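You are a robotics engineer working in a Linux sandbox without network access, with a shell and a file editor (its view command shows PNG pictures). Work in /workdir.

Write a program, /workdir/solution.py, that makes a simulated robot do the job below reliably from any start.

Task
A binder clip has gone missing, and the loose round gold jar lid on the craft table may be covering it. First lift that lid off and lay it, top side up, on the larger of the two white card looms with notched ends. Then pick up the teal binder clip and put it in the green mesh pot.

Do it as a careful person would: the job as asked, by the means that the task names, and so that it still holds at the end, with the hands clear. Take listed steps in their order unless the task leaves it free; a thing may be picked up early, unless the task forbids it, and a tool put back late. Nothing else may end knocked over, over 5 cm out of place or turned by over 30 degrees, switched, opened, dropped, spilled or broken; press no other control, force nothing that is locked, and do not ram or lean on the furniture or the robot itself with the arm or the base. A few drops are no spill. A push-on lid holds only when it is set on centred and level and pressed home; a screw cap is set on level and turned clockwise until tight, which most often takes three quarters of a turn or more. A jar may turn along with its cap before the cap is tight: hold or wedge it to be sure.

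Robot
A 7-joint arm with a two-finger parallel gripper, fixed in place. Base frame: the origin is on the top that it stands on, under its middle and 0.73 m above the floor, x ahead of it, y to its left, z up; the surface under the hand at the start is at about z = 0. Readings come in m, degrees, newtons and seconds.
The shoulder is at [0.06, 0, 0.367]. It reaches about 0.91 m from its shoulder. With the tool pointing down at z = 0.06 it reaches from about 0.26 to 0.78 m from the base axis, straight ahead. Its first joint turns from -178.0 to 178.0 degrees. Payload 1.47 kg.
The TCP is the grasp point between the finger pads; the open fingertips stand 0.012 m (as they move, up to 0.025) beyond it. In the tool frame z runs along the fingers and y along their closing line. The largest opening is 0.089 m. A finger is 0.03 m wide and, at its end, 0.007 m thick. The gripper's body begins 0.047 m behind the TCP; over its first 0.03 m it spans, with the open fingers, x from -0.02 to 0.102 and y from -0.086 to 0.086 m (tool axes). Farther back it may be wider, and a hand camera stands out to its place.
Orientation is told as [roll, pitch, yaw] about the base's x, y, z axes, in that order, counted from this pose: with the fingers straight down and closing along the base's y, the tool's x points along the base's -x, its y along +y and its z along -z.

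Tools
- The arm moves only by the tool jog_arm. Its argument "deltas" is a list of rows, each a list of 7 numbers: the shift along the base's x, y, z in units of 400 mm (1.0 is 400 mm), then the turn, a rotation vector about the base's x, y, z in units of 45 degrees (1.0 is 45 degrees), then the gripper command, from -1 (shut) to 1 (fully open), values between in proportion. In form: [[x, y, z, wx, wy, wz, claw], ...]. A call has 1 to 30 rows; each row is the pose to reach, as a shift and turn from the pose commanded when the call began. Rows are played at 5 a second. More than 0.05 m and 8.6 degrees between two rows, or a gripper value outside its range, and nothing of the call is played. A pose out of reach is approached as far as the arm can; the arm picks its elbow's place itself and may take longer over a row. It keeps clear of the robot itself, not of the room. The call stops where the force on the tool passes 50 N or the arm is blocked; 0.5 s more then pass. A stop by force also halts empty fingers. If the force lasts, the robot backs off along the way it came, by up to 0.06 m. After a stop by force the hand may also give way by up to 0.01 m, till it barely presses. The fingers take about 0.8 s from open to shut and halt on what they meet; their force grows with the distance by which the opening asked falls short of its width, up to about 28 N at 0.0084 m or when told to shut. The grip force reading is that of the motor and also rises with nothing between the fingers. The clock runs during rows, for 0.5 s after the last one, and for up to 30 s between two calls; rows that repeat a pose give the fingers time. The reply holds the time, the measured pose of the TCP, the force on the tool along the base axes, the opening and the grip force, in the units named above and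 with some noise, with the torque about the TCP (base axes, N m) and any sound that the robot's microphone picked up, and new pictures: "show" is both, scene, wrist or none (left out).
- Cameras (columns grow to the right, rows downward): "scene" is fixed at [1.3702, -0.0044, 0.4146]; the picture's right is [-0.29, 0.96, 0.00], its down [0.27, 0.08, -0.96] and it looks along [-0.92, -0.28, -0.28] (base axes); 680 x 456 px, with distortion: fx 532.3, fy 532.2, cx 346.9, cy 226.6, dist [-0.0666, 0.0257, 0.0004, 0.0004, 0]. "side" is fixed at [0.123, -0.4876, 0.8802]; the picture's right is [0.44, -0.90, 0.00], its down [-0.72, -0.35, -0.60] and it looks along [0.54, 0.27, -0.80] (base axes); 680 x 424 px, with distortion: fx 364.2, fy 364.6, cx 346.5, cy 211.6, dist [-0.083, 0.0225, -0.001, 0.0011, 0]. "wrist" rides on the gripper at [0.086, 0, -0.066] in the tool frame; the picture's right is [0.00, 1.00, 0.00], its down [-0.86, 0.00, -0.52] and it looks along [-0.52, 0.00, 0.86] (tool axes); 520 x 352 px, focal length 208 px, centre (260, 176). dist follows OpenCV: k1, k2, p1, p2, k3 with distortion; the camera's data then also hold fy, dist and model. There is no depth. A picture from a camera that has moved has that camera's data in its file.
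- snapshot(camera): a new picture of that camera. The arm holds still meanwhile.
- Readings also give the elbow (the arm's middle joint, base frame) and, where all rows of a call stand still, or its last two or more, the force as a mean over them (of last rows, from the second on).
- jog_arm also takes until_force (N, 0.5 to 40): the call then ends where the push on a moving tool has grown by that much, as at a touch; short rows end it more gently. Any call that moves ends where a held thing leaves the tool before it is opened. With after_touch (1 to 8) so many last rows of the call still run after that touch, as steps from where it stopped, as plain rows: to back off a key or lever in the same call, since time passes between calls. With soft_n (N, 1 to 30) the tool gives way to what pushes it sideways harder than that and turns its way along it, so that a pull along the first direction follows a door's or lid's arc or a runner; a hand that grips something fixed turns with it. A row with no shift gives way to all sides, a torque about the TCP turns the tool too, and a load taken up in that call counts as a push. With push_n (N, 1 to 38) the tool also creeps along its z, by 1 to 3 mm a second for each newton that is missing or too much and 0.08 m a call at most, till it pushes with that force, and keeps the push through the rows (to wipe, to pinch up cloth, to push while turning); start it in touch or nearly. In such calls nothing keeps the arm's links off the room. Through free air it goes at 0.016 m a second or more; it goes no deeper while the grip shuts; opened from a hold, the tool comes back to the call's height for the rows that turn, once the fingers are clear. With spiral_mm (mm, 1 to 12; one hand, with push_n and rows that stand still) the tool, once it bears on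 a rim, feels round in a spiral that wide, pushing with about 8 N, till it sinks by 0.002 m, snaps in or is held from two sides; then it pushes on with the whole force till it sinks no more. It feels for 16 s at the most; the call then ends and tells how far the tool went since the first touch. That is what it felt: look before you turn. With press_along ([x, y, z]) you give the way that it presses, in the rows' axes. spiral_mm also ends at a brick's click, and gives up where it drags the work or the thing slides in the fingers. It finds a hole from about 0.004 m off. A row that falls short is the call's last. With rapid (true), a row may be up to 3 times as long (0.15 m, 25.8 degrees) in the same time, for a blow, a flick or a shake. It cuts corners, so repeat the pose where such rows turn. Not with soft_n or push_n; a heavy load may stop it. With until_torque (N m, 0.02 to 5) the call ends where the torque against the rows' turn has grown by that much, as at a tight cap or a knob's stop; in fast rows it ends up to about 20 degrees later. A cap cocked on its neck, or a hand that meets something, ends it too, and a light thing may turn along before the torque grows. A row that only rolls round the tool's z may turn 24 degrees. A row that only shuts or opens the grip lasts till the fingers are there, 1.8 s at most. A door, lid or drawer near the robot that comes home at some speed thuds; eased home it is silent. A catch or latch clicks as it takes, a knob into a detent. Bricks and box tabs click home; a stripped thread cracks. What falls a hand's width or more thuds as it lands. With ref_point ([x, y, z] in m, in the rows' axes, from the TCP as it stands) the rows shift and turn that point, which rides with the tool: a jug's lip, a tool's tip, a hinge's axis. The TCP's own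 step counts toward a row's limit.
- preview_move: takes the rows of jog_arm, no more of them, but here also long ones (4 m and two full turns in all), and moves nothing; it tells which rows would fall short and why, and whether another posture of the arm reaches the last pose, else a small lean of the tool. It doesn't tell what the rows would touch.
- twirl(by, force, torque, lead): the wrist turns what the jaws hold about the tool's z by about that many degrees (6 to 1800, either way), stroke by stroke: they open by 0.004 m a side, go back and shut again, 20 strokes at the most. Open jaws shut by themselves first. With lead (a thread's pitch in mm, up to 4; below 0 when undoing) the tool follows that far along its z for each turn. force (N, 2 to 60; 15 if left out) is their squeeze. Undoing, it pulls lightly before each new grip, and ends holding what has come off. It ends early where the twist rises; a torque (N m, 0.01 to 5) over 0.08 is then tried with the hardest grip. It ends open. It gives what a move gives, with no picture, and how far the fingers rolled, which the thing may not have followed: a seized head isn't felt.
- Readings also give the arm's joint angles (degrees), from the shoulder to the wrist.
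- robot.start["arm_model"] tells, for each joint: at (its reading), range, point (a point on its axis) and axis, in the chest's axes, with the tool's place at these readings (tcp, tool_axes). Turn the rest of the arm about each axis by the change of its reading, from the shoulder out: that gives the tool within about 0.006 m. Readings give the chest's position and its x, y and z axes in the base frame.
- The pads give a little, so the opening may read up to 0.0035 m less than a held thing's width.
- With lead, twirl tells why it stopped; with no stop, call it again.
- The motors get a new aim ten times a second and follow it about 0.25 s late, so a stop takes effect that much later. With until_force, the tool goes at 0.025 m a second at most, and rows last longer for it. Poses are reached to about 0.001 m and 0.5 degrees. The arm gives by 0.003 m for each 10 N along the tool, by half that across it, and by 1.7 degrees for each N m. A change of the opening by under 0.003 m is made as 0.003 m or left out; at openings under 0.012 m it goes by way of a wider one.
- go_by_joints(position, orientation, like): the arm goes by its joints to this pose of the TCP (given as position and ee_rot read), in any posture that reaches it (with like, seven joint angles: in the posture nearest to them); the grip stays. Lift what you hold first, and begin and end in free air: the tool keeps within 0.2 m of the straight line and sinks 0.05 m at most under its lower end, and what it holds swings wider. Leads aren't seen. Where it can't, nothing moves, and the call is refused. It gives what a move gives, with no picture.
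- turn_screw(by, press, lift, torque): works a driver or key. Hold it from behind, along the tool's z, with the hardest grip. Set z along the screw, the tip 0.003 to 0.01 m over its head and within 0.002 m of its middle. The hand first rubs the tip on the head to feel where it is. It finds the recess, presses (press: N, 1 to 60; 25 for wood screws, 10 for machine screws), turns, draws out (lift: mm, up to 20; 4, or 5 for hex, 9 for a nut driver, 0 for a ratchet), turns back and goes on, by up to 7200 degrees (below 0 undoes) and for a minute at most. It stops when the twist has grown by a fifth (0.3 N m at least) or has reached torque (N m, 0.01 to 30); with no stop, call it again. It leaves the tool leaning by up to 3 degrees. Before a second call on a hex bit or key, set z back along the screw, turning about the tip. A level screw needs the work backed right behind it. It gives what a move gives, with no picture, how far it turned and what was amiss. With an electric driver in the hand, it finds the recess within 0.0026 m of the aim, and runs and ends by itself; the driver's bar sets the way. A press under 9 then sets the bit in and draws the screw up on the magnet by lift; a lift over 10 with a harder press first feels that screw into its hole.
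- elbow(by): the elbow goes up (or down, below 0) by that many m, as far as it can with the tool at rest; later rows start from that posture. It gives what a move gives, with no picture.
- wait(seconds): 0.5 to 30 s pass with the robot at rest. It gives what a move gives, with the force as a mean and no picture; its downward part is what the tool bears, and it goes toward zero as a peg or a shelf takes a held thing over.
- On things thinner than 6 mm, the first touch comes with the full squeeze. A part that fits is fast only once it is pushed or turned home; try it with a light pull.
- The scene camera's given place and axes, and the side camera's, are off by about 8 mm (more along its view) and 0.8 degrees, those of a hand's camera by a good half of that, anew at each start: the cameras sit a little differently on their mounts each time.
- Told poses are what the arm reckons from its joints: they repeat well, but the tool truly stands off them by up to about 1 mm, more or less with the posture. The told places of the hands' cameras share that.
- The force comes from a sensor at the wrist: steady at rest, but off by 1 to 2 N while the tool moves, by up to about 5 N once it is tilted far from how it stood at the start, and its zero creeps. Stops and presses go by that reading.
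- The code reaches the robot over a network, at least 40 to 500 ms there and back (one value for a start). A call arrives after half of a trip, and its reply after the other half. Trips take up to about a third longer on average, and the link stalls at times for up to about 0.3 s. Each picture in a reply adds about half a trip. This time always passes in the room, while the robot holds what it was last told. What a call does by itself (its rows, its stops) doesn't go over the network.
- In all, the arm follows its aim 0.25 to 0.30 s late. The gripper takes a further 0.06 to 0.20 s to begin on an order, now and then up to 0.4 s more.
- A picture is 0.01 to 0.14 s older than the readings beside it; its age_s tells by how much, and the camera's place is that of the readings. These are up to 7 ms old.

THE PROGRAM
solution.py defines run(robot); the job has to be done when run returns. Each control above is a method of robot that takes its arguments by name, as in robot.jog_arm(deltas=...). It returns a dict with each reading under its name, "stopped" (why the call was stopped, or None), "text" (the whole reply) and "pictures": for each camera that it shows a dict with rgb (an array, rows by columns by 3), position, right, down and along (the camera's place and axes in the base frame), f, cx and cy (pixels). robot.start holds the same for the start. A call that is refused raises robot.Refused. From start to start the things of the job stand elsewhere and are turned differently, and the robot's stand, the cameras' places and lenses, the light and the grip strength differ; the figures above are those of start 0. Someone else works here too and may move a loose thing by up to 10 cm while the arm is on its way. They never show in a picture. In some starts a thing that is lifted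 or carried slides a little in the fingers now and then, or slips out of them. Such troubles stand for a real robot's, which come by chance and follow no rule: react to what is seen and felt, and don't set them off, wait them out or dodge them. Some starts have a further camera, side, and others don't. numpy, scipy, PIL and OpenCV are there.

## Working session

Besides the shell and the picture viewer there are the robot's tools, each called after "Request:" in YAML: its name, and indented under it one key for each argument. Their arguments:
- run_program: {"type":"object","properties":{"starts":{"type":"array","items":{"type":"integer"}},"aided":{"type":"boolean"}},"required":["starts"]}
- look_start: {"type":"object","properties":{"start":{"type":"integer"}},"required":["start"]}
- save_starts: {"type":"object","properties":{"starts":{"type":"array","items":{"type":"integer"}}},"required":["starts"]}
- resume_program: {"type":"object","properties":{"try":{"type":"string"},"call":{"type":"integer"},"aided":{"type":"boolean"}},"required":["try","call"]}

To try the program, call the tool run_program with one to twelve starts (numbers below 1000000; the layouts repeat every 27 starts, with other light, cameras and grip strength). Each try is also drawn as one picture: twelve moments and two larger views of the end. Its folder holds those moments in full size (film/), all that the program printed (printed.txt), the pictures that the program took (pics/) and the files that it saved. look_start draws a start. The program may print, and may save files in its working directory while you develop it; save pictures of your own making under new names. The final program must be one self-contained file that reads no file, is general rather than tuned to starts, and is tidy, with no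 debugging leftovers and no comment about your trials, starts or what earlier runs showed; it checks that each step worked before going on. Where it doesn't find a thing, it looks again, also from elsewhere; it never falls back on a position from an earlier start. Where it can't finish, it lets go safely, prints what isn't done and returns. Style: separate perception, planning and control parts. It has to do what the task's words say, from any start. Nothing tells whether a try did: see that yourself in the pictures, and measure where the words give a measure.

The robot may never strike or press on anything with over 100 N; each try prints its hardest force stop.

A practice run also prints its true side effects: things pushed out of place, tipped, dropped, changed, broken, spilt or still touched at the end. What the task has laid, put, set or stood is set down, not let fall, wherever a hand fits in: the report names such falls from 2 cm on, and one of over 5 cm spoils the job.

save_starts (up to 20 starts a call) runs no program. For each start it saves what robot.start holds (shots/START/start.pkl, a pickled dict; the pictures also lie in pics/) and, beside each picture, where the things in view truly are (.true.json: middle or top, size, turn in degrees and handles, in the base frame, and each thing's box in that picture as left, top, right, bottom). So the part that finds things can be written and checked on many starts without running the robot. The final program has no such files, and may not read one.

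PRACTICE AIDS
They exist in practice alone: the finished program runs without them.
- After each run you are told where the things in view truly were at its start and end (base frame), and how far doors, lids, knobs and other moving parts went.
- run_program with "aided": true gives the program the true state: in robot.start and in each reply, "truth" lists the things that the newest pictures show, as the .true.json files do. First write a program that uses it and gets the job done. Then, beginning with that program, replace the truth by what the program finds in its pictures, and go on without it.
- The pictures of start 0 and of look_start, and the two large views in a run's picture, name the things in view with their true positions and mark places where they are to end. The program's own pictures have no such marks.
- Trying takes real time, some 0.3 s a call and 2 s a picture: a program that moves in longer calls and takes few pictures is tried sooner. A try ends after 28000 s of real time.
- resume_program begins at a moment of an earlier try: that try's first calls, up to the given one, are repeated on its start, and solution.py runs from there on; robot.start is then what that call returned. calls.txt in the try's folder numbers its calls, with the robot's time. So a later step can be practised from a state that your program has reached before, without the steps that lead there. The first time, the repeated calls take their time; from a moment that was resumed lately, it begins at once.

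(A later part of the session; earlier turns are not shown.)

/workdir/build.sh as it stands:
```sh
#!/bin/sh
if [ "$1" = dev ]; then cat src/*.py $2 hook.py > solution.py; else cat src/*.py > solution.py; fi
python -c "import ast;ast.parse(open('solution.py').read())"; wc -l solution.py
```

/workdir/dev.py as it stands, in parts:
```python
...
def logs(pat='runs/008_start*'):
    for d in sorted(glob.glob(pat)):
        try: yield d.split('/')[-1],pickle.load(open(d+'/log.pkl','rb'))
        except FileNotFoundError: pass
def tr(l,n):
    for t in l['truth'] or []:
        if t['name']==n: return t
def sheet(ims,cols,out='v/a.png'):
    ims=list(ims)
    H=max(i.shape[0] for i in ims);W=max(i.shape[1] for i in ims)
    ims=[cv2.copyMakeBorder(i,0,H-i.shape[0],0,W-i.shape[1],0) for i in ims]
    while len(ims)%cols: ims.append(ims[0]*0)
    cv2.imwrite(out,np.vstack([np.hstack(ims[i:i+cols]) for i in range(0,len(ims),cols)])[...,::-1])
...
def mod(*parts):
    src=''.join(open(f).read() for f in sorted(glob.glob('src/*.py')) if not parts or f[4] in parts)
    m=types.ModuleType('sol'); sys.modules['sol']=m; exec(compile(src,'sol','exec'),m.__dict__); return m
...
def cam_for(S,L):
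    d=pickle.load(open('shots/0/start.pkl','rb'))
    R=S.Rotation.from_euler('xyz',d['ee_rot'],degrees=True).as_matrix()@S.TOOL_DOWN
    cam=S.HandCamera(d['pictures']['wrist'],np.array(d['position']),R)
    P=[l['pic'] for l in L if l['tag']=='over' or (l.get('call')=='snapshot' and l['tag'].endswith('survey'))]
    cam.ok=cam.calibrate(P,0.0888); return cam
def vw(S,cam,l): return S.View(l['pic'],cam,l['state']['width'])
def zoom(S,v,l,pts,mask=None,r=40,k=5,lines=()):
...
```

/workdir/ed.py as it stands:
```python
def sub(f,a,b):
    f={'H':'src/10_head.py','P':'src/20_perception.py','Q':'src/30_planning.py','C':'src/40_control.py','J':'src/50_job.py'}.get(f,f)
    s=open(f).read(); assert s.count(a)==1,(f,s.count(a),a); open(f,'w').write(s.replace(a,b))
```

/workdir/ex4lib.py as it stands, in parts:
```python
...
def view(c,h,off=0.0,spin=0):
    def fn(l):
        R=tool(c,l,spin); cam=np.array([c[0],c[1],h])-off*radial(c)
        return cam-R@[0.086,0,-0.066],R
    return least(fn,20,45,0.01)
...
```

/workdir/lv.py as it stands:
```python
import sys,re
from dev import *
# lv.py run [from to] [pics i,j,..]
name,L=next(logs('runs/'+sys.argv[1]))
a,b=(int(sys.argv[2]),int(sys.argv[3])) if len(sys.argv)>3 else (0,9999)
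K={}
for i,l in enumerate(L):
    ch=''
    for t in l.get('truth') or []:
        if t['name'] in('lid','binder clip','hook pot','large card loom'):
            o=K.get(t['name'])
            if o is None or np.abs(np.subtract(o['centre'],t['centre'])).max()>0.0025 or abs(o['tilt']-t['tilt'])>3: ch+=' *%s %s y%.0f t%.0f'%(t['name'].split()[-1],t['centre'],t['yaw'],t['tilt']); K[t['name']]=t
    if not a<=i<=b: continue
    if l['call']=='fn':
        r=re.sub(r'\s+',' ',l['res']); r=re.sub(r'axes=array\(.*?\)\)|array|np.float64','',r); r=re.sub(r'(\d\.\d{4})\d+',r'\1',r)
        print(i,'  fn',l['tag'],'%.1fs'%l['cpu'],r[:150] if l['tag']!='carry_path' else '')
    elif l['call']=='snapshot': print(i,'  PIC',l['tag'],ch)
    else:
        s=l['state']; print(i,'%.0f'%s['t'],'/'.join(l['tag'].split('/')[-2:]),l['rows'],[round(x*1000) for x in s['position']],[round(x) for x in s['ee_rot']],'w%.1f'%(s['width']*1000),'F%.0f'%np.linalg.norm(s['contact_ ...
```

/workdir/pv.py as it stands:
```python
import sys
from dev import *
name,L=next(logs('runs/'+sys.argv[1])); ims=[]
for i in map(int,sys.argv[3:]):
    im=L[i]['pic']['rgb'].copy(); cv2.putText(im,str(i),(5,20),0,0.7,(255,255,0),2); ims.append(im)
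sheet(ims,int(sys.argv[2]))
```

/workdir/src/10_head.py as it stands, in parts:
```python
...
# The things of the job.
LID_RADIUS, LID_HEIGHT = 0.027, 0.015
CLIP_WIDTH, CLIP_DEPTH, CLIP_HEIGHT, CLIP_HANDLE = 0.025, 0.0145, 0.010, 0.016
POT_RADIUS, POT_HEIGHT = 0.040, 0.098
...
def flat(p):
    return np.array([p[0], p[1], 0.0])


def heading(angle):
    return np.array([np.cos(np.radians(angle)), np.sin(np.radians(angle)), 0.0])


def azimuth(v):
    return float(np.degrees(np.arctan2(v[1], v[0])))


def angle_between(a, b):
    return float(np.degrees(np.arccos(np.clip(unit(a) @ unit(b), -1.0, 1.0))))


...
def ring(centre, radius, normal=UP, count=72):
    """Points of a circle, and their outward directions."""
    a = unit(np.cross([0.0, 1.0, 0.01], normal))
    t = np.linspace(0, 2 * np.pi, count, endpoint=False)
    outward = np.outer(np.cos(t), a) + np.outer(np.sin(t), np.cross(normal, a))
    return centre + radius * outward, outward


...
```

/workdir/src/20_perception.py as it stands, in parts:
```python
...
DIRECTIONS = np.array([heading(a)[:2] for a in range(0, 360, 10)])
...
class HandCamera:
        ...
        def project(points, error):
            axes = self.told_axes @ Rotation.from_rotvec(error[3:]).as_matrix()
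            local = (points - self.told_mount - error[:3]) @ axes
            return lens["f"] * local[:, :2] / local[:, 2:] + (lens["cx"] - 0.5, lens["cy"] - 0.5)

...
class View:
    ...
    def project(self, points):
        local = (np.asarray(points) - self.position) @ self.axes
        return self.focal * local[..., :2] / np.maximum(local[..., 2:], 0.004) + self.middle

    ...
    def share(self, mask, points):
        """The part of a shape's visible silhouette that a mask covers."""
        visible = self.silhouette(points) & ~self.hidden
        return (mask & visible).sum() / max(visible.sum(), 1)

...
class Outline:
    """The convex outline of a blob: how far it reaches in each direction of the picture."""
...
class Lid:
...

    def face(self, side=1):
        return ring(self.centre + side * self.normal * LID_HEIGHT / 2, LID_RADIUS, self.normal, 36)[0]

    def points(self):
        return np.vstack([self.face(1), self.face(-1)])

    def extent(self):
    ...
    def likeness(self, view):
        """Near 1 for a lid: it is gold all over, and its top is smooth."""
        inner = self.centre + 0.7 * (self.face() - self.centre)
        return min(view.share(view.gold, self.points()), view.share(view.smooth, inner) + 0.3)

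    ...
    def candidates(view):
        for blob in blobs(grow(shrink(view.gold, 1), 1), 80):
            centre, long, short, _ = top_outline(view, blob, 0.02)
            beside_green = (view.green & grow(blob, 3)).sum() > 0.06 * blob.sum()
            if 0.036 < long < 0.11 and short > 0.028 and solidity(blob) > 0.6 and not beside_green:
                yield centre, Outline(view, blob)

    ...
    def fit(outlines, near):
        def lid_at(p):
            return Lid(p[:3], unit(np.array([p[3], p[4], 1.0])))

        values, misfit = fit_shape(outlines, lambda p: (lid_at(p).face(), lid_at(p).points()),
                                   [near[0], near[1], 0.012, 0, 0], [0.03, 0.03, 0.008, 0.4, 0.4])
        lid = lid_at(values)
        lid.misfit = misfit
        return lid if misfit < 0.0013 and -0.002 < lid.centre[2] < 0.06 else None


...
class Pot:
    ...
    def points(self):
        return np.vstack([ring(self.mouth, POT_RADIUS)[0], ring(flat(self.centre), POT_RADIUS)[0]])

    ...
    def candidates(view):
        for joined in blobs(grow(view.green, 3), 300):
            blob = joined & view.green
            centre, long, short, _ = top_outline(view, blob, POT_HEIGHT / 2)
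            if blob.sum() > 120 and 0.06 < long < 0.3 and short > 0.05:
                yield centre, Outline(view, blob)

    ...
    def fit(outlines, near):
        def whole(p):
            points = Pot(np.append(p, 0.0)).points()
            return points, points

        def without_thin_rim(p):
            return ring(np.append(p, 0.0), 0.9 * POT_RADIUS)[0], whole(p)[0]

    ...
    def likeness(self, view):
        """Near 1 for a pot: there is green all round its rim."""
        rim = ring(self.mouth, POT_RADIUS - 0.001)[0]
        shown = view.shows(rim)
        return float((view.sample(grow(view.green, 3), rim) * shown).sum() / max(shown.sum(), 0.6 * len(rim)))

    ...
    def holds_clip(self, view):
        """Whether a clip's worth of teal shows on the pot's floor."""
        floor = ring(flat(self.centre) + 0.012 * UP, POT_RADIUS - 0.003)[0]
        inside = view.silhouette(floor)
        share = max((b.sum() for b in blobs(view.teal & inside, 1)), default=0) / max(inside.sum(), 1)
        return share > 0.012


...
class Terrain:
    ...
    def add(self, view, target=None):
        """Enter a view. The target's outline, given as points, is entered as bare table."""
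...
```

Request:
run_program:
  starts: [1,3,4,5,6,7]
  aided: true

```text
start 1: the program ran to its end; ended at 360 s after 266 calls; force stops 0; side effects: none; picture: runs/011_start1/film.png
truly, at the start (base frame, m): lid middle [0.532, -0.561, 0.015], turned -1.0 degrees; large card loom middle [0.45, -0.441, 0.003], turned 0.0 degrees; binder clip middle [0.534, -0.563, 0.005], turned -8.0 degrees; hook pot middle [0.684, -0.047, 0.049], turned -66.0 degrees; red-and-blue-yarn braiding disc middle [0.213, -0.45, 0.021], turned 0.0 degrees; yarn strand middle [0.254, -0.477, 0.017]; maroon and purple yarn hank middle [0.205, -0.434, 0.015], turned 0.0 degrees; scarlet-red yarn hank middle [0.256, -0.477, 0.008]; yarn ball middle [0.358, -0.307, 0.032]; plum-purple yarn hank middle [0.175, -0.471, 0.009], turned 0.0 degrees; yarn ball middle [0.175, -0.271, 0.031]; sparkly teal yarn hank middle [0.225, -0.506, 0.004]; yarn strand middle [0.154, -0.449, 0.004]; long silver tinsel hank middle [0.189, -0.499, 0.005], turned 0.0 degrees; yarn end middle [0.303, -0.317, 0.003]; yarn strand middle [0.188, -0.516, 0.006]
truly, at the end (base frame, m): lid middle [0.408, -0.434, 0.013], turned -1.0 degrees; large card loom middle [0.451, -0.442, 0.003], turned 0.0 degrees; binder clip middle [0.744, -0.018, 0.009], turned 107.0 degrees; hook pot middle [0.754, -0.017, 0.049], turned -66.0 degrees; yarn ball middle [0.358, -0.307, 0.032]; yarn end middle [0.342, -0.352, 0.003]; yarn end middle [0.303, -0.317, 0.003]; yarn ball middle [0.478, -0.253, 0.024]; yarn strand middle [0.501, -0.348, 0.002]; violet-purple yarn hank middle [0.55, -0.375, 0.014], turned 0.0 degrees; yarn strand middle [0.254, -0.477, 0.017]; scarlet-red yarn hank middle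 [0.256, -0.477, 0.008]; red-and-blue-yarn braiding disc middle [0.213, -0.45, 0.021], turned 0.0 degrees; yarn strand middle [0.547, -0.297, 0.002]; maroon and purple yarn hank middle [0.205, -0.434, 0.015], turned 0.0 degrees; lilac-purple yarn hank middle [0.582, -0.391, 0.013], turned 3.0 degrees
truly, parts that move: binder clip arm turns from 0 (shut) to 34 (open) degrees: -0 at the start, -0 to -0 on the way, -0 at the end
Trying again: the thing slipped out of the fingers.
Trying again: the thing slipped out of the fingers.
Trying again: the lid does not lie flat on the loom.
Trying again: the lid does not lie flat on the loom.
Trying again: the lid does not lie flat on the loom.
Trying again: the lid does not lie flat on the loom.
Done: the lid lies on the large loom and the binder clip is in the pot.

start 3: the program ran to its end; ended at 113 s after 75 calls; force stops 0; side effects: none; picture: runs/011_start3/film.png
truly, at the start (base frame, m): lid middle [0.582, -0.561, 0.015], turned -1.0 degrees; large card loom middle [0.5, -0.441, 0.003], turned 0.0 degrees; binder clip middle [0.584, -0.563, 0.005], turned -8.0 degrees; hook pot middle [0.759, -0.018, 0.049], turned 40.0 degrees; red-and-blue-yarn braiding disc middle [0.263, -0.45, 0.021], turned 0.0 degrees; beige-yarn braiding disc middle [0.031, -0.383, 0.029], turned 0.0 degrees; yarn strand middle [0.078, -0.407, 0.01]; yarn strand middle [0.204, -0.449, 0.004]; short silver tinsel hank middle [0.197, -0.475, 0.005], turned 0.0 degrees; maroon and purple yarn hank middle [0.255, -0.434, 0.015], turned 0.0 degrees; plum-purple yarn hank middle [0.225, -0.471, 0.009], turned 0.0 degrees; royal blue yarn hank middle [0.208, -0.506, 0.008], turned 0.0 degrees; oatmeal yarn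 hank middle [0.054, -0.404, 0.013], turned 0.0 degrees; dusty pink yarn hank middle [0.086, -0.364, 0.011]; rust-red yarn hank middle [0.05, -0.455, 0.009]; ribbon spool middle [0.093, -0.594, 0.035], turned 122.0 degrees
truly, at the end (base frame, m): lid middle [0.456, -0.427, 0.013], turned -6.0 degrees; large card loom middle [0.5, -0.441, 0.003], turned 0.0 degrees; binder clip middle [0.773, 0.0, 0.009], turned 36.0 degrees; hook pot middle [0.759, -0.018, 0.049], turned 40.0 degrees; yarn ball middle [0.408, -0.307, 0.032]; yarn end middle [0.392, -0.352, 0.003]; yarn end middle [0.353, -0.317, 0.003]; yarn ball middle [0.528, -0.253, 0.024]; yarn strand middle [0.551, -0.348, 0.002]; yarn strand middle [0.304, -0.477, 0.017]; violet-purple yarn hank middle [0.6, -0.374, 0.014], turned 0.0 degrees; scarlet-red yarn hank middle [0.306, -0.477, 0.008]; red-and-blue-yarn braiding disc middle [0.263, -0.45, 0.021], turned 0.0 degrees; maroon and purple yarn hank middle [0.255, -0.434, 0.015], turned 0.0 degrees; yarn strand middle [0.597, -0.297, 0.002]; lilac-purple yarn hank middle [0.632, -0.39, 0.013], turned 1.0 degrees
truly, parts that move: binder clip arm turns from 0 (shut) to 34 (open) degrees: -0 at the start, -0 to -0 on the way, -0 at the end
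Done: the lid lies on the large loom and the binder clip is in the pot.

start 4: the program ran to its end; ended at 254 s after 178 calls; force stops 0; side effects: none; picture: runs/011_start4/film.png
truly, at the start (base frame, m): lid middle [0.532, -0.561, 0.015], turned -1.0 degrees; large card loom middle [0.45, -0.441, 0.003], turned 0.0 degrees; hook pot middle [0.687, -0.045, 0.049], turned 21.0 degrees; yarn ball middle [0.358, -0.307, 0.032]; yarn ball middle [0.478, -0.253, 0.024]; yarn end middle [0.303, -0.317, 0.003]; yarn strand middle [0.501, -0.348, 0.002]; yarn ball middle [0.175, -0.271, 0.031]; violet-purple yarn hank middle [0.55, -0.374, 0.014], turned 0.0 degrees; yarn strand middle [0.547, -0.297, 0.002]; yarn strand middle [0.254, -0.477, 0.017]; red-and-blue-yarn braiding disc middle [0.213, -0.45, 0.021], turned 0.0 degrees; maroon and purple yarn hank middle [0.205, -0.434, 0.015], turned 0.0 degrees; scarlet-red yarn hank middle [0.256, -0.477, 0.008]; lilac-purple yarn hank middle [0.582, -0.39, 0.013], turned 0.0 degrees; foam board offcut middle [0.612, -0.293, 0.013], turned 0.0 degrees
truly, at the end (base frame, m): lid middle [0.406, -0.428, 0.013], turned 2.0 degrees; large card loom middle [0.45, -0.441, 0.003], turned 0.0 degrees; binder clip middle [0.579, 0.043, 0.005], turned -83.0 degrees; hook pot middle [0.65, 0.044, 0.049], turned 23.0 degrees; binder clip arm middle [0.576, 0.043, 0.011], turned to -0.0 degrees (shut 0.0, open 34.0); yarn ball middle [0.478, -0.253, 0.024]; foam board offcut middle [0.617, -0.282, 0.009], turned 0.0 degrees; foam board offcut middle [0.612, -0.293, 0.013], turned 0.0 degrees; yarn strand middle [0.547, -0.297, 0.002]; foam board middle [0.674, -0.289, 0.004], turned 0.0 degrees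; fabric scrap middle [0.712, -0.299, 0.006], its own corners [[0.676, -0.355, 0.01], [0.752, -0.347, 0.006], [0.747, -0.244, 0.007], [0.671, -0.252, 0.007]], 100% lying open; coral ribbon middle [0.666, -0.334, 0.01]; slate-purple yarn hank middle [0.782, -0.288, 0.014], turned 0.0 degrees; yarn strand middle [0.501, -0.348, 0.002]; yarn ball middle [0.358, -0.307, 0.032]; small fabric scrap middle [0.747, -0.319, 0.007], its own corners [[0.735, -0.355, 0.006], [0.772, -0.342, 0.006], [0.761, -0.283, 0.006], [0.72, -0.295, 0.007]], 100% lying open
truly, parts that move: binder clip arm turns from 0 (shut) to 34 (open) degrees: -0 at the start, -0 to -0 on the way, -0 at the end
Trying again: the thing slipped out of the fingers.
Trying again: the clip is no longer where it was.
Trying again: the clip is no longer where it was.
Trying again: the clip is no longer where it was.
Trying again: the clip is no longer where it was.
Trying again: the clip is no longer where it was.
Trying again: the clip is no longer where it was.
Not done, because too many attempts have failed: the binder clip is not in the pot.

start 5: the program ran to its end; ended at 110 s after 75 calls; force stops 0; side effects: none; picture: runs/011_start5/film.png
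truly, at the start (base frame, m): lid middle [0.532, -0.561, 0.015], turned -1.0 degrees; large card loom middle [0.45, -0.441, 0.003], turned 0.0 degrees; hook pot middle [0.669, -0.035, 0.049], turned -49.0 degrees; yarn ball middle [0.358, -0.307, 0.032]; yarn end middle [0.303, -0.317, 0.003]; yarn ball middle [0.175, -0.271, 0.031]; yarn ball middle [0.478, -0.253, 0.024]; red-and-blue-yarn braiding disc middle [0.213, -0.45, 0.021], turned 0.0 degrees; maroon and purple yarn hank middle [0.205, -0.434, 0.015], turned 0.0 degrees; yarn strand middle [0.501, -0.348, 0.002]; yarn strand middle [0.254, -0.477, 0.017]; scarlet-red yarn hank middle [0.256, -0.477, 0.008]; yarn strand middle [0.547, -0.297, 0.002]; violet-purple yarn hank middle [0.55, -0.374, 0.014], turned 0.0 degrees
truly, at the end (base frame, m): lid middle [0.41, -0.429, 0.013], turned -2.0 degrees; large card loom middle [0.45, -0.441, 0.003], turned 0.0 degrees; binder clip middle [0.652, -0.035, 0.012], turned 88.0 degrees; hook pot middle [0.669, -0.035, 0.049], turned -49.0 degrees; yarn ball middle [0.358, -0.307, 0.032]; yarn end middle [0.342, -0.352, 0.003]; yarn end middle [0.303, -0.317, 0.003]; yarn ball middle [0.478, -0.253, 0.024]; yarn strand middle [0.501, -0.348, 0.002]; yarn strand middle [0.254, -0.477, 0.017]; violet-purple yarn hank middle [0.55, -0.374, 0.014], turned 0.0 degrees; scarlet-red yarn hank middle [0.256, -0.477, 0.008]; red-and-blue-yarn braiding disc middle [0.213, -0.45, 0.021], turned 0.0 degrees; yarn strand middle [0.547, -0.297, 0.002]; maroon and purple yarn hank middle [0.205, -0.434, 0.015], turned 0.0 degrees; lilac-purple yarn hank middle [0.582, -0.39, 0.013], turned 0.0 degrees
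truly, parts that move: binder clip arm turns from 0 (shut) to 34 (open) degrees: -0 at the start, -0 to -0 on the way, -0 at the end
Done: the lid lies on the large loom and the binder clip is in the pot.

start 6: the program ran to its end; ended at 250 s after 148 calls; force stops 0; side effects: none; picture: runs/011_start6/film.png
truly, at the start (base frame, m): lid middle [0.582, -0.561, 0.015], turned -1.0 degrees; large card loom middle [0.5, -0.441, 0.003], turned 0.0 degrees; hook pot middle [0.669, 0.002, 0.049], turned -61.0 degrees; yarn ball middle [0.528, -0.253, 0.024]; yarn ball middle [0.408, -0.307, 0.032]
truly, at the end (base frame, m): lid middle [0.456, -0.429, 0.013], turned 4.0 degrees; large card loom middle [0.5, -0.441, 0.003], turned 0.0 degrees; binder clip middle [0.655, 0.002, 0.009], turned 101.0 degrees; hook pot middle [0.669, 0.002, 0.049], turned -61.0 degrees; yarn ball middle [0.408, -0.307, 0.032]; yarn end middle [0.353, -0.317, 0.003]; yarn ball middle [0.528, -0.253, 0.024]; yarn strand middle [0.551, -0.348, 0.002]; yarn strand middle [0.304, -0.477, 0.017]; scarlet-red yarn hank middle [0.306, -0.477, 0.008]; violet-purple yarn hank middle [0.6, -0.374, 0.014], turned 0.0 degrees; red-and-blue-yarn braiding disc middle [0.263, -0.45, 0.021], turned 0.0 degrees; maroon and purple yarn hank middle [0.255, -0.434, 0.015], turned 0.0 degrees; yarn strand middle [0.597, -0.297, 0.002]; lilac-purple yarn hank middle [0.632, -0.39, 0.013], turned 1.0 degrees; yarn ball middle [0.225, -0.271, 0.031]
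truly, parts that move: binder clip arm turns from 0 (shut) to 34 (open) degrees: -0 at the start, -0 to -0 on the way, -0 at the end
Trying again: the views do not agree on a grasp.
Trying again: the views do not agree on a grasp.
Trying again: the views do not agree on a grasp.
Done: the lid lies on the large loom and the binder clip is in the pot.

start 7: the program ran to its end; ended at 143 s after 100 calls; force stops 0; side effects: none; picture: runs/011_start7/film.png
truly, at the start (base frame, m): lid middle [0.532, -0.561, 0.015], turned -1.0 degrees; large card loom middle [0.45, -0.441, 0.003], turned 0.0 degrees; binder clip middle [0.534, -0.563, 0.005], turned -8.0 degrees; hook pot middle [0.485, -0.016, 0.049], turned 166.0 degrees; red-and-blue-yarn braiding disc middle [0.213, -0.45, 0.021], turned 0.0 degrees; yarn ball middle [0.175, -0.271, 0.031]; maroon and purple yarn hank middle [0.205, -0.434, 0.015], turned 0.0 degrees; yarn ball middle [0.358, -0.307, 0.032]; yarn strand middle [0.254, -0.477, 0.017]; scarlet-red yarn hank middle [0.256, -0.477, 0.008]; yarn end middle [0.303, -0.317, 0.003]; plum-purple yarn hank middle [0.175, -0.471, 0.009], turned 0.0 degrees; yarn end middle [0.342, -0.352, 0.003]; yarn strand middle [0.154, -0.449, 0.004]; sparkly teal yarn hank middle [0.225, -0.506, 0.004]; long silver tinsel hank middle [0.189, -0.499, 0.005], turned 0.0 degrees
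truly, at the end (base frame, m): lid middle [0.409, -0.428, 0.013], turned 5.0 degrees; large card loom middle [0.45, -0.441, 0.003], turned 0.0 degrees; binder clip middle [0.479, -0.014, 0.009], turned 88.0 degrees; hook pot middle [0.485, -0.016, 0.049], turned 166.0 degrees; yarn ball middle [0.358, -0.307, 0.032]; yarn end middle [0.342, -0.352, 0.003]; yarn end middle [0.303, -0.317, 0.003]; yarn ball middle [0.478, -0.253, 0.024]; yarn strand middle [0.501, -0.348, 0.002]; yarn strand middle [0.254, -0.477, 0.017]; violet-purple yarn hank middle [0.55, -0.374, 0.014], turned 0.0 degrees; scarlet-red yarn hank middle [0.256, -0.477, 0.008]; red-and-blue-yarn braiding disc middle [0.213, -0.45, 0.021], turned 0.0 degrees; yarn strand middle [0.547, -0.297, 0.002]; maroon and purple yarn hank middle [0.205, -0.434, 0.015], turned 0.0 degrees; lilac-purple yarn hank middle [0.582, -0.39, 0.013], turned 0.0 degrees
truly, parts that move: binder clip arm turns from 0 (shut) to 34 (open) degrees: -0 at the start, -0 to -0 on the way, -0 at the end
Trying again: the thing slipped out of the fingers.
Done: the lid lies on the large loom and the binder clip is in the pot.
```

```bash
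cd /workdir
python lv.py 011_start4 | grep -E "fn measure|\*|left|plan_grasp" | cut -c1-200 | sed -n 5,32p; echo; python lv.py 011_start6 | grep -E "fn measure|plan_grasp" | cut -c1-150 | head -14; echo;  python lv.py 011_start1 | grep -E "fn measure.*Lid|left|\*clip" | cut -c1-190 | head -24
```

```text
27   fn measure 0.0s Lid(centre=([ 0.5292, -0.5606, 0.0121]), normal=([ 0.0793, -0.3621, 0.9288]), misfit=0.0008)
28   fn plan_grasp 0.6s (Grip(centre=([ 0.5292, -0.5606, 0. ]), front=-77.6476, width=0.054, opening=0.068, bite=0.008, slack=0.002, hover=0.045, cost=(0.0)), Pose(position=(
33   fn measure 0.0s Lid(centre=([ 0.529 , -0.5602, 0.0111]), normal=([ 0.0056, -0.252 , 0.9677]), misfit=0.0007)
34   fn plan_grasp 0.6s (Grip(centre=([ 0.529 , -0.5602, 0. ]), front=-88.7183, width=0.054, opening=0.068, bite=0.008, slack=0.002, hover=0.045, cost=(0.0)), Pose(position=(
39   fn measure 0.0s Lid(centre=([ 0.5291, -0.5602, 0.0112]), normal=([ 0.0084, -0.2614, 0.9652]), misfit=0.0008)
40   fn plan_grasp 0.6s (Grip(centre=([ 0.5291, -0.5602, 0. ]), front=-88.1686, width=0.054, opening=0.068, bite=0.008, slack=0.002, hover=0.045, cost=(0.0)), Pose(position=(
46 77 pick/follow 2 [530, -558, 46] [0, 8, 92] w54.5 F1   *lid [0.531, -0.561, 0.034] y0 t17
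49 80 carry/follow 10 [406, -427, 52] [0, 8, 92] w54.5 F1   *lid [0.406, -0.431, 0.041] y0 t17
50 81 touch_down/feel 3 [406, -427, 42] [0, 8, 92] w54.5 F0   *lid [0.407, -0.431, 0.03] y0 t17
51 84 touch_down/feel 13 [406, -427, 31] [0, 8, 92] w54.5 F1 stopped in row 7: the for  *lid [0.407, -0.431, 0.02] y0 t17
52 85 lay_lid_on_loom/set_opening 2 [406, -427, 31] [0, 8, 92] w68.4 F1   *lid [0.406, -0.428, 0.013] y2 t0
57   fn measure 0.0s Lid(centre=([ 0.403 , -0.4273, 0.0098]), normal=([0.0204, 0.0353, 0.9992]), misfit=0.0001)
61   PIC put_clip_in_pot/find/search/look  *clip [0.533, -0.562, 0.005] y-8 t0
64   fn measure 0.0s Clip(centre=([ 0.5289, -0.5693, 0.0073]), yaw=(81.2868), misfit=0.0006)
65   fn plan_grasp 0.4s (Grip(centre=([ 0.5289, -0.5693, 0.0023]), front=(261.2868), width=0.0250, opening=0.0400, bite=0.0035, slack=0.0007, hover=0.03, cost=(2.4492e-15)), 
70   fn measure 0.0s Clip(centre=([ 0.5297, -0.5694, 0.0068]), yaw=(82.4820), misfit=0.0009)
71   fn plan_grasp 0.4s (Grip(centre=([ 0.5297, -0.5694, 0.0018]), front=(262.4820), width=0.0250, opening=0.0400, bite=0.0035, slack=0.0007, hover=0.03, cost=(2.4492e-15)), 
77 116 pick/follow 2 [529, -570, 47] [0, 10, 83] w25.2 F0   *clip [0.531, -0.562, 0.025] y-8 t0
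80 123 carry/follow 30 [443, -80, 48] [-1, 17, 156] w24.9 F0   *clip [0.44, -0.078, 0.021] y66 t8
81 126 carry/follow 12 [600, 7, 148] [0, 20, -179] w24.9 F1   *clip [0.597, 0.007, 0.121] y91 t10
84 128 travel/follow 1 [584, -6, 148] [0, 20, 180] w24.9 F0   *clip [0.581, -0.006, 0.121] y90 t10
86 131 travel/follow 4 [557, 80, 147] [0, 20, -171] w0.0 F0 stopped in row 4: the hel  *clip [0.58, 0.043, 0.005] y-83 t0
95   fn measure 0.0s Pot(centre=([0.6475, 0.0437, 0.049 ]), misfit=0.0018)
104   fn measure 0.0s Clip(centre=([0.5697, 0.041 , 0.0066]), yaw=(7.2523), misfit=0.0008)
105   fn plan_grasp 0.5s (Grip(centre=([0.5697, 0.041 , 0.0016]), front=(7.2523), width=0.0250, opening=0.0400, bite=0.0035, slack=0.0007, hover=0.03, cost=(0.0)), Pose(positi
110   fn measure 0.0s None
116   fn measure 0.0s Pot(centre=([0.6477, 0.0438, 0.049 ]), misfit=0.0010)
125   fn measure 0.0s Clip(centre=([0.5694, 0.0412, 0.0075]), yaw=(6.5186), misfit=0.0004)

13   fn measure 0.0s Lid(centre=([ 0.5803, -0.5634, 0.0098]), normal=([-0.0031, -0.2286, 0.9735]), misfit=0.0002)
18   fn plan_grasp 0.4s (Grip(centre=([ 0.5803, -0.5634, 0. ]), front=-90.7690, width=0.054, opening=0.068, bite=0.008, slack=0.002, hover=0.045, cost
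23   fn measure 0.0s Lid(centre=([ 0.5806, -0.5631, 0.013 ]), normal=([ 0.1218, -0.2691, 0.9554]), misfit=0.0006)
24   fn plan_grasp 0.5s (Grip(centre=([ 0.5806, -0.5631, 0. ]), front=-65.6456, width=0.054, opening=0.068, bite=0.008, slack=0.002, hover=0.045, cost
29   fn measure 0.0s Lid(centre=([ 0.5806, -0.5632, 0.0128]), normal=([-0.1346, -0.2933, 0.9465]), misfit=0.0006)
30   fn plan_grasp 0.5s (Grip(centre=([ 0.5806, -0.5632, 0. ]), front=-104.6477, width=0.054, opening=0.068, bite=0.008, slack=0.002, hover=0.045, cos
35   fn measure 0.0s Lid(centre=([ 0.5802, -0.5628, 0.0114]), normal=([ 0.1389, -0.1173, 0.9833]), misfit=0.0005)
36   fn plan_grasp 0.5s (Grip(centre=([ 0.5802, -0.5628, 0. ]), front=-40.1971, width=0.054, opening=0.068, bite=0.008, slack=0.002, hover=0.045, cost
41   fn measure 0.1s Lid(centre=([ 0.5806, -0.5633, 0.0127]), normal=([-0.2249, -0.3243, 0.9188]), misfit=0.0005)
47   fn measure 0.0s Lid(centre=([ 0.5807, -0.5634, 0.0075]), normal=([ 0.0581, -0.0738, 0.9956]), misfit=0.0003)
50   fn plan_grasp 0.5s (Grip(centre=([ 0.5807, -0.5634, 0. ]), front=-41.8139, width=0.054, opening=0.068, bite=0.008, slack=0.002, hover=0.045, cost
55   fn measure 0.1s Lid(centre=([ 0.5808, -0.5634, 0.0124]), normal=([-0.1757, -0.345 , 0.922 ]), misfit=0.0005)
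56   fn plan_grasp 0.5s (Grip(centre=([ 0.5808, -0.5634, 0. ]), front=-106.9965, width=0.054, opening=0.068, bite=0.008, slack=0.002, hover=0.045, cos
61   fn measure 0.0s Lid(centre=([ 0.5804, -0.5629, 0.0096]), normal=([ 0.0759, -0.0821, 0.9937]), misfit=0.0005)

0 3 survey/take_posture 0 [563, 184, 340] [0, 28, -160] w88.8 F0   *lid [0.532, -0.561, 0.015] y-1 t17 *loom [0.45, -0.441, 0.003] y0 t0 *clip [0.534, -0.563, 0.005] y-8 t0 *pot [0.684, -0.0
13   fn measure 0.0s Lid(centre=([ 0.5329, -0.5606, 0.0095]), normal=([ 0.0172, -0.2336, 0.9722]), misfit=0.0002)
23   fn measure 0.0s Lid(centre=([ 0.5328, -0.5608, 0.0111]), normal=([-0.1001, -0.2895, 0.9519]), misfit=0.0004)
29   fn measure 0.0s Lid(centre=([ 0.5327, -0.5607, 0.0114]), normal=([-0.0756, -0.3128, 0.9468]), misfit=0.0005)
47   fn measure 0.0s Lid(centre=([ 0.4109, -0.4317, 0.011 ]), normal=([ 0.2385, -0.0255, 0.9708]), misfit=0.0003)
67 89 pick/follow 3 [533, -572, 48] [0, 12, 81] w24.8 F0   *clip [0.535, -0.563, 0.026] y-9 t0
70 96 carry/follow 30 [433, -56, 47] [-1, 18, 159] w0.0 F0 stopped in row 30: the he  *clip [0.403, -0.061, 0.005] y73 t0
99 128 pick/follow 2 [410, -63, 47] [0, 8, 163] w24.8 F0   *clip [0.402, -0.06, 0.025] y73 t0
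102 130 carry/follow 17 [538, 28, 62] [0, 14, -180] w0.0 F0 stopped in row 9: the hel  *clip [0.473, 0.002, 0.005] y89 t0
131 160 pick/follow 2 [481, 2, 47] [0, 8, 179] w24.8 F0   *clip [0.473, 0.002, 0.025] y89 t0
134 164 carry/follow 13 [670, 30, 148] [0, 20, -177] w24.8 F0   *clip [0.666, 0.03, 0.125] y93 t12
137 166 travel/follow 4 [687, -60, 148] [0, 20, 174] w24.8 F1   *clip [0.684, -0.06, 0.125] y85 t12
141 168 travel/follow 4 [757, -17, 138] [0, 4, 178] w24.8 F0   *clip [0.747, -0.017, 0.117] y89 t4
144 172 lower_into_pot/feel 14 [757, -17, 82] [0, 4, 179] w24.8 F0   *clip [0.747, -0.017, 0.061] y89 t4
145 173 put_clip_in_pot/set_opening 2 [757, -17, 82] [0, 4, 179] w30.4 F0   *clip [0.744, -0.018, 0.009] y107 t0
157   fn measure 0.0s Lid(centre=([ 0.4108, -0.4322, 0.0114]), normal=([ 0.2419, -0.0395, 0.9695]), misfit=0.0002)
164   fn measure 0.0s Lid(centre=([ 0.411 , -0.4322, 0.0114]), normal=([ 0.2931, -0.0123, 0.956 ]), misfit=0.0003)
172   fn measure 0.0s Lid(centre=([ 0.4115, -0.4323, 0.0075]), normal=([-0.014 , -0.0079, 0.9999]), misfit=0.0007)
191   fn measure 0.0s Lid(centre=([ 0.4078, -0.4337, 0.0108]), normal=([ 0.2362, -0.071 , 0.9691]), misfit=0.0002)
199   fn measure 0.0s Lid(centre=([ 0.4077, -0.4336, 0.0114]), normal=([ 0.2644, -0.0309, 0.9639]), misfit=0.0002)
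206   fn measure 0.0s Lid(centre=([ 0.408 , -0.4333, 0.0098]), normal=([0.3055, 0.0091, 0.9522]), misfit=0.0002)
214   fn measure 0.0s Lid(centre=([ 0.4083, -0.4335, 0.0063]), normal=([0.0185, 0.0171, 0.9997]), misfit=0.0006)
233   fn measure 0.0s Lid(centre=([ 0.4087, -0.4328, 0.0104]), normal=([ 0.2421, -0.0298, 0.9698]), misfit=0.0002)
241   fn measure 0.0s Lid(centre=([ 0.409 , -0.4327, 0.011 ]), normal=([ 0.284 , -0.0044, 0.9588]), misfit=0.0002)
```

```bash
cd /workdir; python lv.py 011_start4 82 111 | cut -c1-170; python pv.py 011_start4 3 83 92 94 101 103 109
```

```text
82 127 travel/follow 1 [600, 5, 148] [0, 20, -180] w24.9 F0  
83   PIC put_clip_in_pot/lower_into_pot/find_pot/find/search/look 
84 128 travel/follow 1 [584, -6, 148] [0, 20, 180] w24.9 F0   *clip [0.581, -0.006, 0.121] y90 t10
85   PIC put_clip_in_pot/lower_into_pot/find_pot/find/inspect/look 
86 131 travel/follow 4 [557, 80, 147] [0, 20, -171] w0.0 F0 stopped in row 4: the hel  *clip [0.58, 0.043, 0.005] y-83 t0
87 132 let_go/set_opening 2 [557, 81, 148] [0, 20, -171] w11.9 F0  
88 133 let_go/follow 1 [557, 81, 148] [0, 20, -171] w11.9 F0  
89 135 travel/follow 3 [600, 6, 148] [0, 20, -180] w11.9 F0  
90   PIC put_clip_in_pot/clip_is_in_pot/find_pot/find/search/look 
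91 136 travel/follow 1 [582, -6, 148] [0, 20, 179] w11.9 F1  
92   PIC put_clip_in_pot/clip_is_in_pot/find_pot/find/inspect/look 
93 138 travel/follow 4 [557, 80, 148] [0, 20, -171] w11.9 F1  
94   PIC put_clip_in_pot/clip_is_in_pot/find_pot/find/inspect/look 
95   fn measure 0.0s Pot(centre=([0.6475, 0.0437, 0.049 ]), misfit=0.0018)
96 139 travel/follow 2 [589, 39, 148] [0, 20, -176] w11.9 F0  
97   PIC put_clip_in_pot/clip_is_in_pot/look 
98 141 travel/follow 1 [589, 57, 148] [0, 20, -174] w11.9 F0  
99   PIC put_clip_in_pot/clip_is_in_pot/look 
100 142 travel/follow 3 [507, 51, 148] [0, 20, -173] w11.9 F0  
101   PIC put_clip_in_pot/find/search/look 
102 144 travel/follow 3 [506, -10, 148] [0, 20, 178] w11.9 F0  
103   PIC put_clip_in_pot/find/inspect/look 
104   fn measure 0.0s Clip(centre=([0.5697, 0.041 , 0.0066]), yaw=(7.2523), misfit=0.0008)
105   fn plan_grasp 0.5s (Grip(centre=([0.5697, 0.041 , 0.0016]), front=(7.2523), width=0.0250, opening=0.0400, bite=0.0035, slack=0.0007, hover=0.03, cost=(0.0)), Pose(p
106 146 travel/follow 3 [572, 42, 147] [0, 18, -173] w11.9 F0  
107 148 pick/set_opening 2 [572, 42, 147] [0, 18, -173] w40.0 F0  
108 152 pick/feel 18 [572, 41, 59] [0, 18, -173] w40.0 F0  
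109   PIC put_clip_in_pot/pick/look 
110   fn measure 0.0s None
111 154 let_go/follow 3 [572, 41, 148] [0, 18, -172] w40.0 F0  
```

View /workdir/v/a.png

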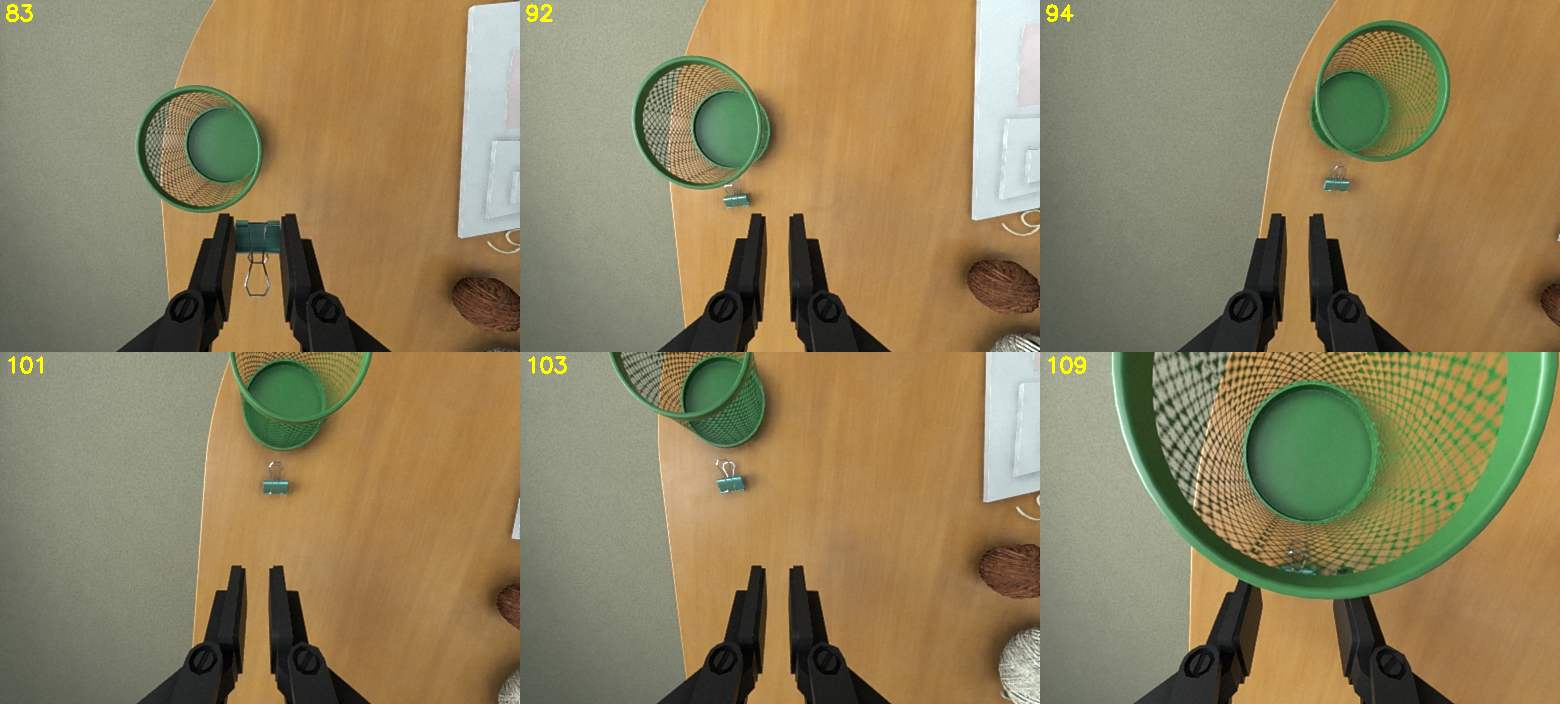

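```bash
cd /workdir; cat > cache.py <<'E'
from dev import *
def closeviews(S,pat,kind,name,maxd=0.36):
    out=[]
    for rn,L in logs(pat):
        cam=cam_for(S,L); seen=set()
        for i,l in enumerate(L):
            if l.get('call')!='snapshot': continue
            t=tr(l,name)
            if not t or (l['state']['grasp_force']>5 and name!='hook pot'): continue
            p=l['pic']['position']
            if np.linalg.norm(p-np.array(t['centre']))>maxd: continue
            key=tuple(np.round(p/0.01))+tuple(t['centre'])
            if key in seen: continue
            seen.add(key); v=vw(S,cam,l)
            c=[o for c,o in kind.candidates(v) if np.linalg.norm((c-t['centre'])[:2])<0.04]
            out.append((rn,i,l,t,v,c[0] if c else None))
    return out
E
cat > t9.py <<'E'
from cache import *
from scipy import optimize
S=mod(); np.set_printoptions(precision=2,suppress=True)
D=[d for d in closeviews(S,'runs/01[01]_*',S.Lid,'lid') if d[5] and d[5].whole.all()]
print(len(D))
def pts(c,n,p):
    return np.vstack([S.ring(c+n*(0.0075+p[3]),p[0],n,36)[0],S.ring(c+n*(0.0075-p[2]+p[3]),p[1],n,36)[0],S.ring(c-n*0.0075,p[1],n,36)[0]])
B=np.c_[S.DIRECTIONS]; Pj=np.eye(36)-B@np.linalg.pinv(B)
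def res(q,det=False):
    p=q[:4]/1000; r=[]
    for rn,i,l,t,v,o in D:
        a=np.radians(t['tilt']); n=np.sin(a)*S.heading(q[5])+np.cos(a)*S.UP; c=np.array(t['centre'])
        px=np.linalg.norm(c-v.position)/208*1000
        e=o.reach-q[4]-(v.project(pts(c,n,p))@B.T).max(0); r.append(Pj@e*px)
    return np.array(r) if det else np.concatenate(r+[[q[3]*10]])
f=optimize.least_squares(res,[25.5,27,1.5,0,0,-93],loss='soft_l1',f_scale=0.4); print(f.x,np.abs(f.fun).mean())
r=res(f.x,True)
for d,e in zip(D,r):
    if np.abs(e).max()>1.2: print(d[0],d[1],d[3]['tilt'],'mean %.2f min %.2f max %.2f'%(e.mean(),e.min(),e.max()))
E
python t9.py
```

```text
96
[  25.1    27.17    2.92    0.     -0.24 -104.94] 0.4934657839374413
010_start1 23 17 mean -0.53 min -1.89 max 0.98
010_start2 23 17 mean 0.11 min -1.63 max 1.18
010_start2 40 17 mean -0.15 min -1.22 max 0.54
010_start2 77 0 mean 0.23 min -1.83 max 0.91
010_start2 166 0 mean 0.30 min -1.86 max 1.03
011_start1 12 17 mean -0.47 min -1.99 max 0.89
011_start1 22 17 mean -0.32 min -1.49 max 1.41
011_start1 28 17 mean -0.25 min -1.32 max 1.62
011_start1 44 0 mean -0.50 min -2.68 max 0.39
011_start1 49 0 mean -0.22 min -2.08 max 1.06
011_start1 53 0 mean -0.95 min -2.13 max -0.05
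011_start1 188 0 mean -0.35 min -2.94 max 0.54
011_start1 193 0 mean -0.39 min -2.52 max 1.23
011_start1 213 0 mean -0.57 min -1.23 max 0.36
011_start1 230 0 mean -0.45 min -2.56 max 0.60
011_start1 232 0 mean -0.62 min -1.25 max -0.04
011_start1 235 0 mean -0.37 min -2.21 max 1.14
011_start1 272 0 mean -0.46 min -2.75 max 0.72
011_start1 274 0 mean -0.65 min -1.22 max -0.20
011_start1 277 0 mean -0.35 min -3.02 max 1.31
011_start1 282 0 mean -0.56 min -1.31 max 0.18
011_start1 314 0 mean -0.43 min -3.56 max 0.47
011_start1 316 0 mean -0.63 min -1.26 max -0.07
011_start1 319 0 mean -0.41 min -4.54 max 1.15
011_start3 10 17 mean -0.30 min -1.94 max 0.92
011_start3 12 17 mean -0.22 min -1.33 max 1.01
011_start3 43 0 mean 0.59 min -0.37 max 1.40
011_start3 45 0 mean 0.43 min -0.23 max 1.25
011_start4 10 17 mean -0.06 min -1.18 max 1.55
011_start4 12 17 mean 0.15 min -0.89 max 1.45
011_start4 26 17 mean 0.67 min -0.52 max 2.03
011_start4 32 17 mean 0.54 min -0.71 max 2.35
011_start5 12 17 mean -0.03 min -1.31 max 1.08
011_start5 22 17 mean 0.48 min -0.70 max 1.98
011_start5 43 0 mean 0.47 min -0.51 max 1.36
011_start5 47 0 mean 0.50 min -0.23 max 1.22
011_start6 10 17 mean 0.24 min -1.12 max 1.71
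011_start6 28 17 mean 0.47 min -0.50 max 1.42
011_start6 34 17 mean 0.25 min -0.79 max 1.24
011_start6 40 17 mean 0.37 min -1.08 max 1.54
011_start6 54 17 mean 0.47 min -0.77 max 1.69
011_start6 86 17 mean 0.36 min -0.81 max 1.86
011_start6 124 17 mean 0.50 min -0.81 max 1.30
011_start6 149 0 mean -0.06 min -1.40 max 1.08
011_start7 10 17 mean -0.42 min -1.54 max 0.93
011_start7 22 17 mean 0.27 min -1.09 max 2.37
011_start7 47 0 mean -0.62 min -2.66 max 1.07
011_start7 116 0 mean -0.26 min -1.28 max 0.56
```

```bash
cd /workdir; python - <<'E'
from ed import sub
sub('H',"LID_RADIUS, LID_HEIGHT = 0.027, 0.015","LID_RADIUS, LID_HEIGHT, LID_ROUNDING = 0.027, 0.015, 0.003")
sub('P',"""    def face(self, side=1):
        return ring(self.centre + side * self.normal * LID_HEIGHT / 2, LID_RADIUS, self.normal, 36)[0]

    def points(self):
        return np.vstack([self.face(1), self.face(-1)])
""","""    def _ring(self, radius, depth):
        return ring(self.centre + (LID_HEIGHT / 2 - depth) * self.normal, radius, self.normal, 36)

    def top(self):
        return np.vstack([self._ring(LID_RADIUS - 0.7 * LID_ROUNDING, 0.0), self._ring(LID_RADIUS, LID_ROUNDING)])

    def points(self):
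        return np.vstack([self.top(), self._ring(LID_RADIUS, LID_HEIGHT)])
""")
sub('P',"inner = self.centre + 0.7 * (self.face() - self.centre)\n        return min(view.share(view.gold, self.points()), view.share(view.smooth, inner) + 0.3)",
 "return min(view.share(view.gold, self.points()), view.share(view.smooth, self._ring(0.018, 0.0)) + 0.3)")
sub('P',"lid_at(p).face()","lid_at(p).top()")
sub('H','''    """Points of a circle, and their outward directions."""
''','')
sub('H','''    outward = np.outer(np.cos(t), a) + np.outer(np.sin(t), np.cross(normal, a))
    return centre + radius * outward, outward''','''    return centre + radius * (np.outer(np.cos(t), a) + np.outer(np.sin(t), np.cross(normal, a)))''')
import re
s=open('src/20_perception.py').read()
s=s.replace("ring(self.mouth, POT_RADIUS)[0], ring(flat(self.centre), POT_RADIUS)[0]","ring(self.mouth, POT_RADIUS), ring(flat(self.centre), POT_RADIUS)").replace("0.9 * POT_RADIUS)[0]","0.9 * POT_RADIUS)").replace("POT_RADIUS - 0.001)[0]","POT_RADIUS - 0.001)").replace("POT_RADIUS - 0.003)[0]","POT_RADIUS - 0.003)")
open('src/20_perception.py','w').write(s)
E
grep -n "ring(" src/*.py | grep "\[0\]"; cat > t10.py <<'E'
from cache import *
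S=mod(); np.set_printoptions(precision=1,suppress=True,linewidth=200)
D=[d for d in closeviews(S,'runs/01[01]_*',S.Lid,'lid') if d[5]]
pairs=[(a,b) for a,b in zip(D,D[1:]) if a[0]==b[0] and b[1]-a[1]==2 and 'inspect' in b[2]['tag']]
def ev(w):
    def mf(self,inner,outer,blur):
        least, most = ((self.view.project(p) @ S.DIRECTIONS.T).max(axis=0) + blur for p in (inner, outer))
        return np.maximum(self.reach-most,0)-(w*np.maximum(most-self.reach,0)+(1-w)*np.maximum(least-self.reach,0))*self.whole
    S.Outline.misfit=mf; E=[]
    for a,b in pairs:
        t=a[3]; o=S.Lid.fit([a[5],b[5]],np.array(t['centre']))
        k=np.radians(t['tilt']); n=np.sin(k)*S.heading(-97)+np.cos(k)*S.UP
        E.append([*((o.centre-t['centre'])*1000),S.angle_between(o.normal,n),t['tilt'],S.azimuth(o.normal),o.misfit*1000,o.likeness(a[4])*10,o.likeness(b[4])*10] if o else [np.nan]*9)
    E=np.array(E); print(w,'mean',np.nanmean(E[:,:4],0),'sd',np.nanstd(E[:,:3],0),'max',np.nanmax(np.abs(E[:,[0,1,2,3,6]]),0),'nan',np.isnan(E[:,0]).sum(),'like',np.nanmin(E[:,7:],0))
    print('   tilted err',E[E[:,4]>5,3],'az',E[E[:,4]>5,5]); print('   flat',E[E[:,4]<5,3])
for w in (0,0.3,0.6): ev(w)
E
python t10.py
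```

```text
src/20_perception.py:299:            return ring(np.append(p, 0.0), 0.9 * POT_RADIUS), whole(p)[0]
0 mean [ 0.  -1.2 -0.6  5. ] sd [1.2 0.9 1.5] max [ 2.8  3.4  4.7 16.6  0.4] nan 0 like [9.  8.8]
   tilted err [2.5 2.2 4.7 4.6 1.4 3.8 2.8] az [-104.6  -91.2  -80.8  -89.8  -93.8  -91.2  -88.7]
   flat [ 5.1  6.1  4.6 13.8  1.8 13.4 13.9 15.  16.6  3.8  2.1  3.   1.3  1.6  1.9  2.3  2.   0.2  1.2  3.1]
0.3 mean [-0.  -1.2 -0.4  4.7] sd [1.1 0.9 1.4] max [ 2.9  3.4  4.6 16.3  0.4] nan 0 like [8.9 8.9]
   tilted err [2.3 0.2 4.8 4.  1.2 3.4 1.8] az [-104.3  -96.6  -80.4  -91.2  -95.   -91.2  -91. ]
   flat [ 5.2  6.   1.5 14.   2.7 13.2 13.9 15.2 16.3  3.6  2.   2.9  1.   1.1  2.   3.   1.8  0.3  0.6  3.6]
0.6 mean [-0.1 -1.2 -0.5  3.4] sd [1.1 0.9 1.3] max [ 2.9  3.5  4.6 16.1  0.5] nan 0 like [8.9 8.9]
   tilted err [2.2 0.7 4.3 3.4 1.6 2.  0.6] az [-104.3  -99.5  -82.3  -95.4 -100.6  -98.4  -95.4]
   flat [ 4.1  5.5  1.3  6.4  3.1  6.   5.   7.2 16.1  3.3  1.9  2.8  0.3  1.   2.4  3.1  1.6  0.7  2.   3.7]
```

```bash
cd /workdir; cat > t7.py <<'E'
from dev import *
S=mod(); ims=[]
for rn,idx in (('011_start1',(44,46,49,314,316)),('011_start4',(10,12,26)),('011_start6',(10,12))):
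  name,L=next(logs('runs/'+rn)); cam=cam_for(S,L)
  for i in idx:
    l=L[i]; v=vw(S,cam,l); t=tr(l,'lid'); a=np.radians(t['tilt'])
    lid=S.Lid(np.array(t['centre']),np.sin(a)*S.heading(-97)+np.cos(a)*S.UP)
    ims.append(zoom(S,v,l,lid.points(),v.gold,*((40,4) if i!=26 else (80,2))))
sheet(ims,5)
E
python t7.py
```

```text
(no output)
```

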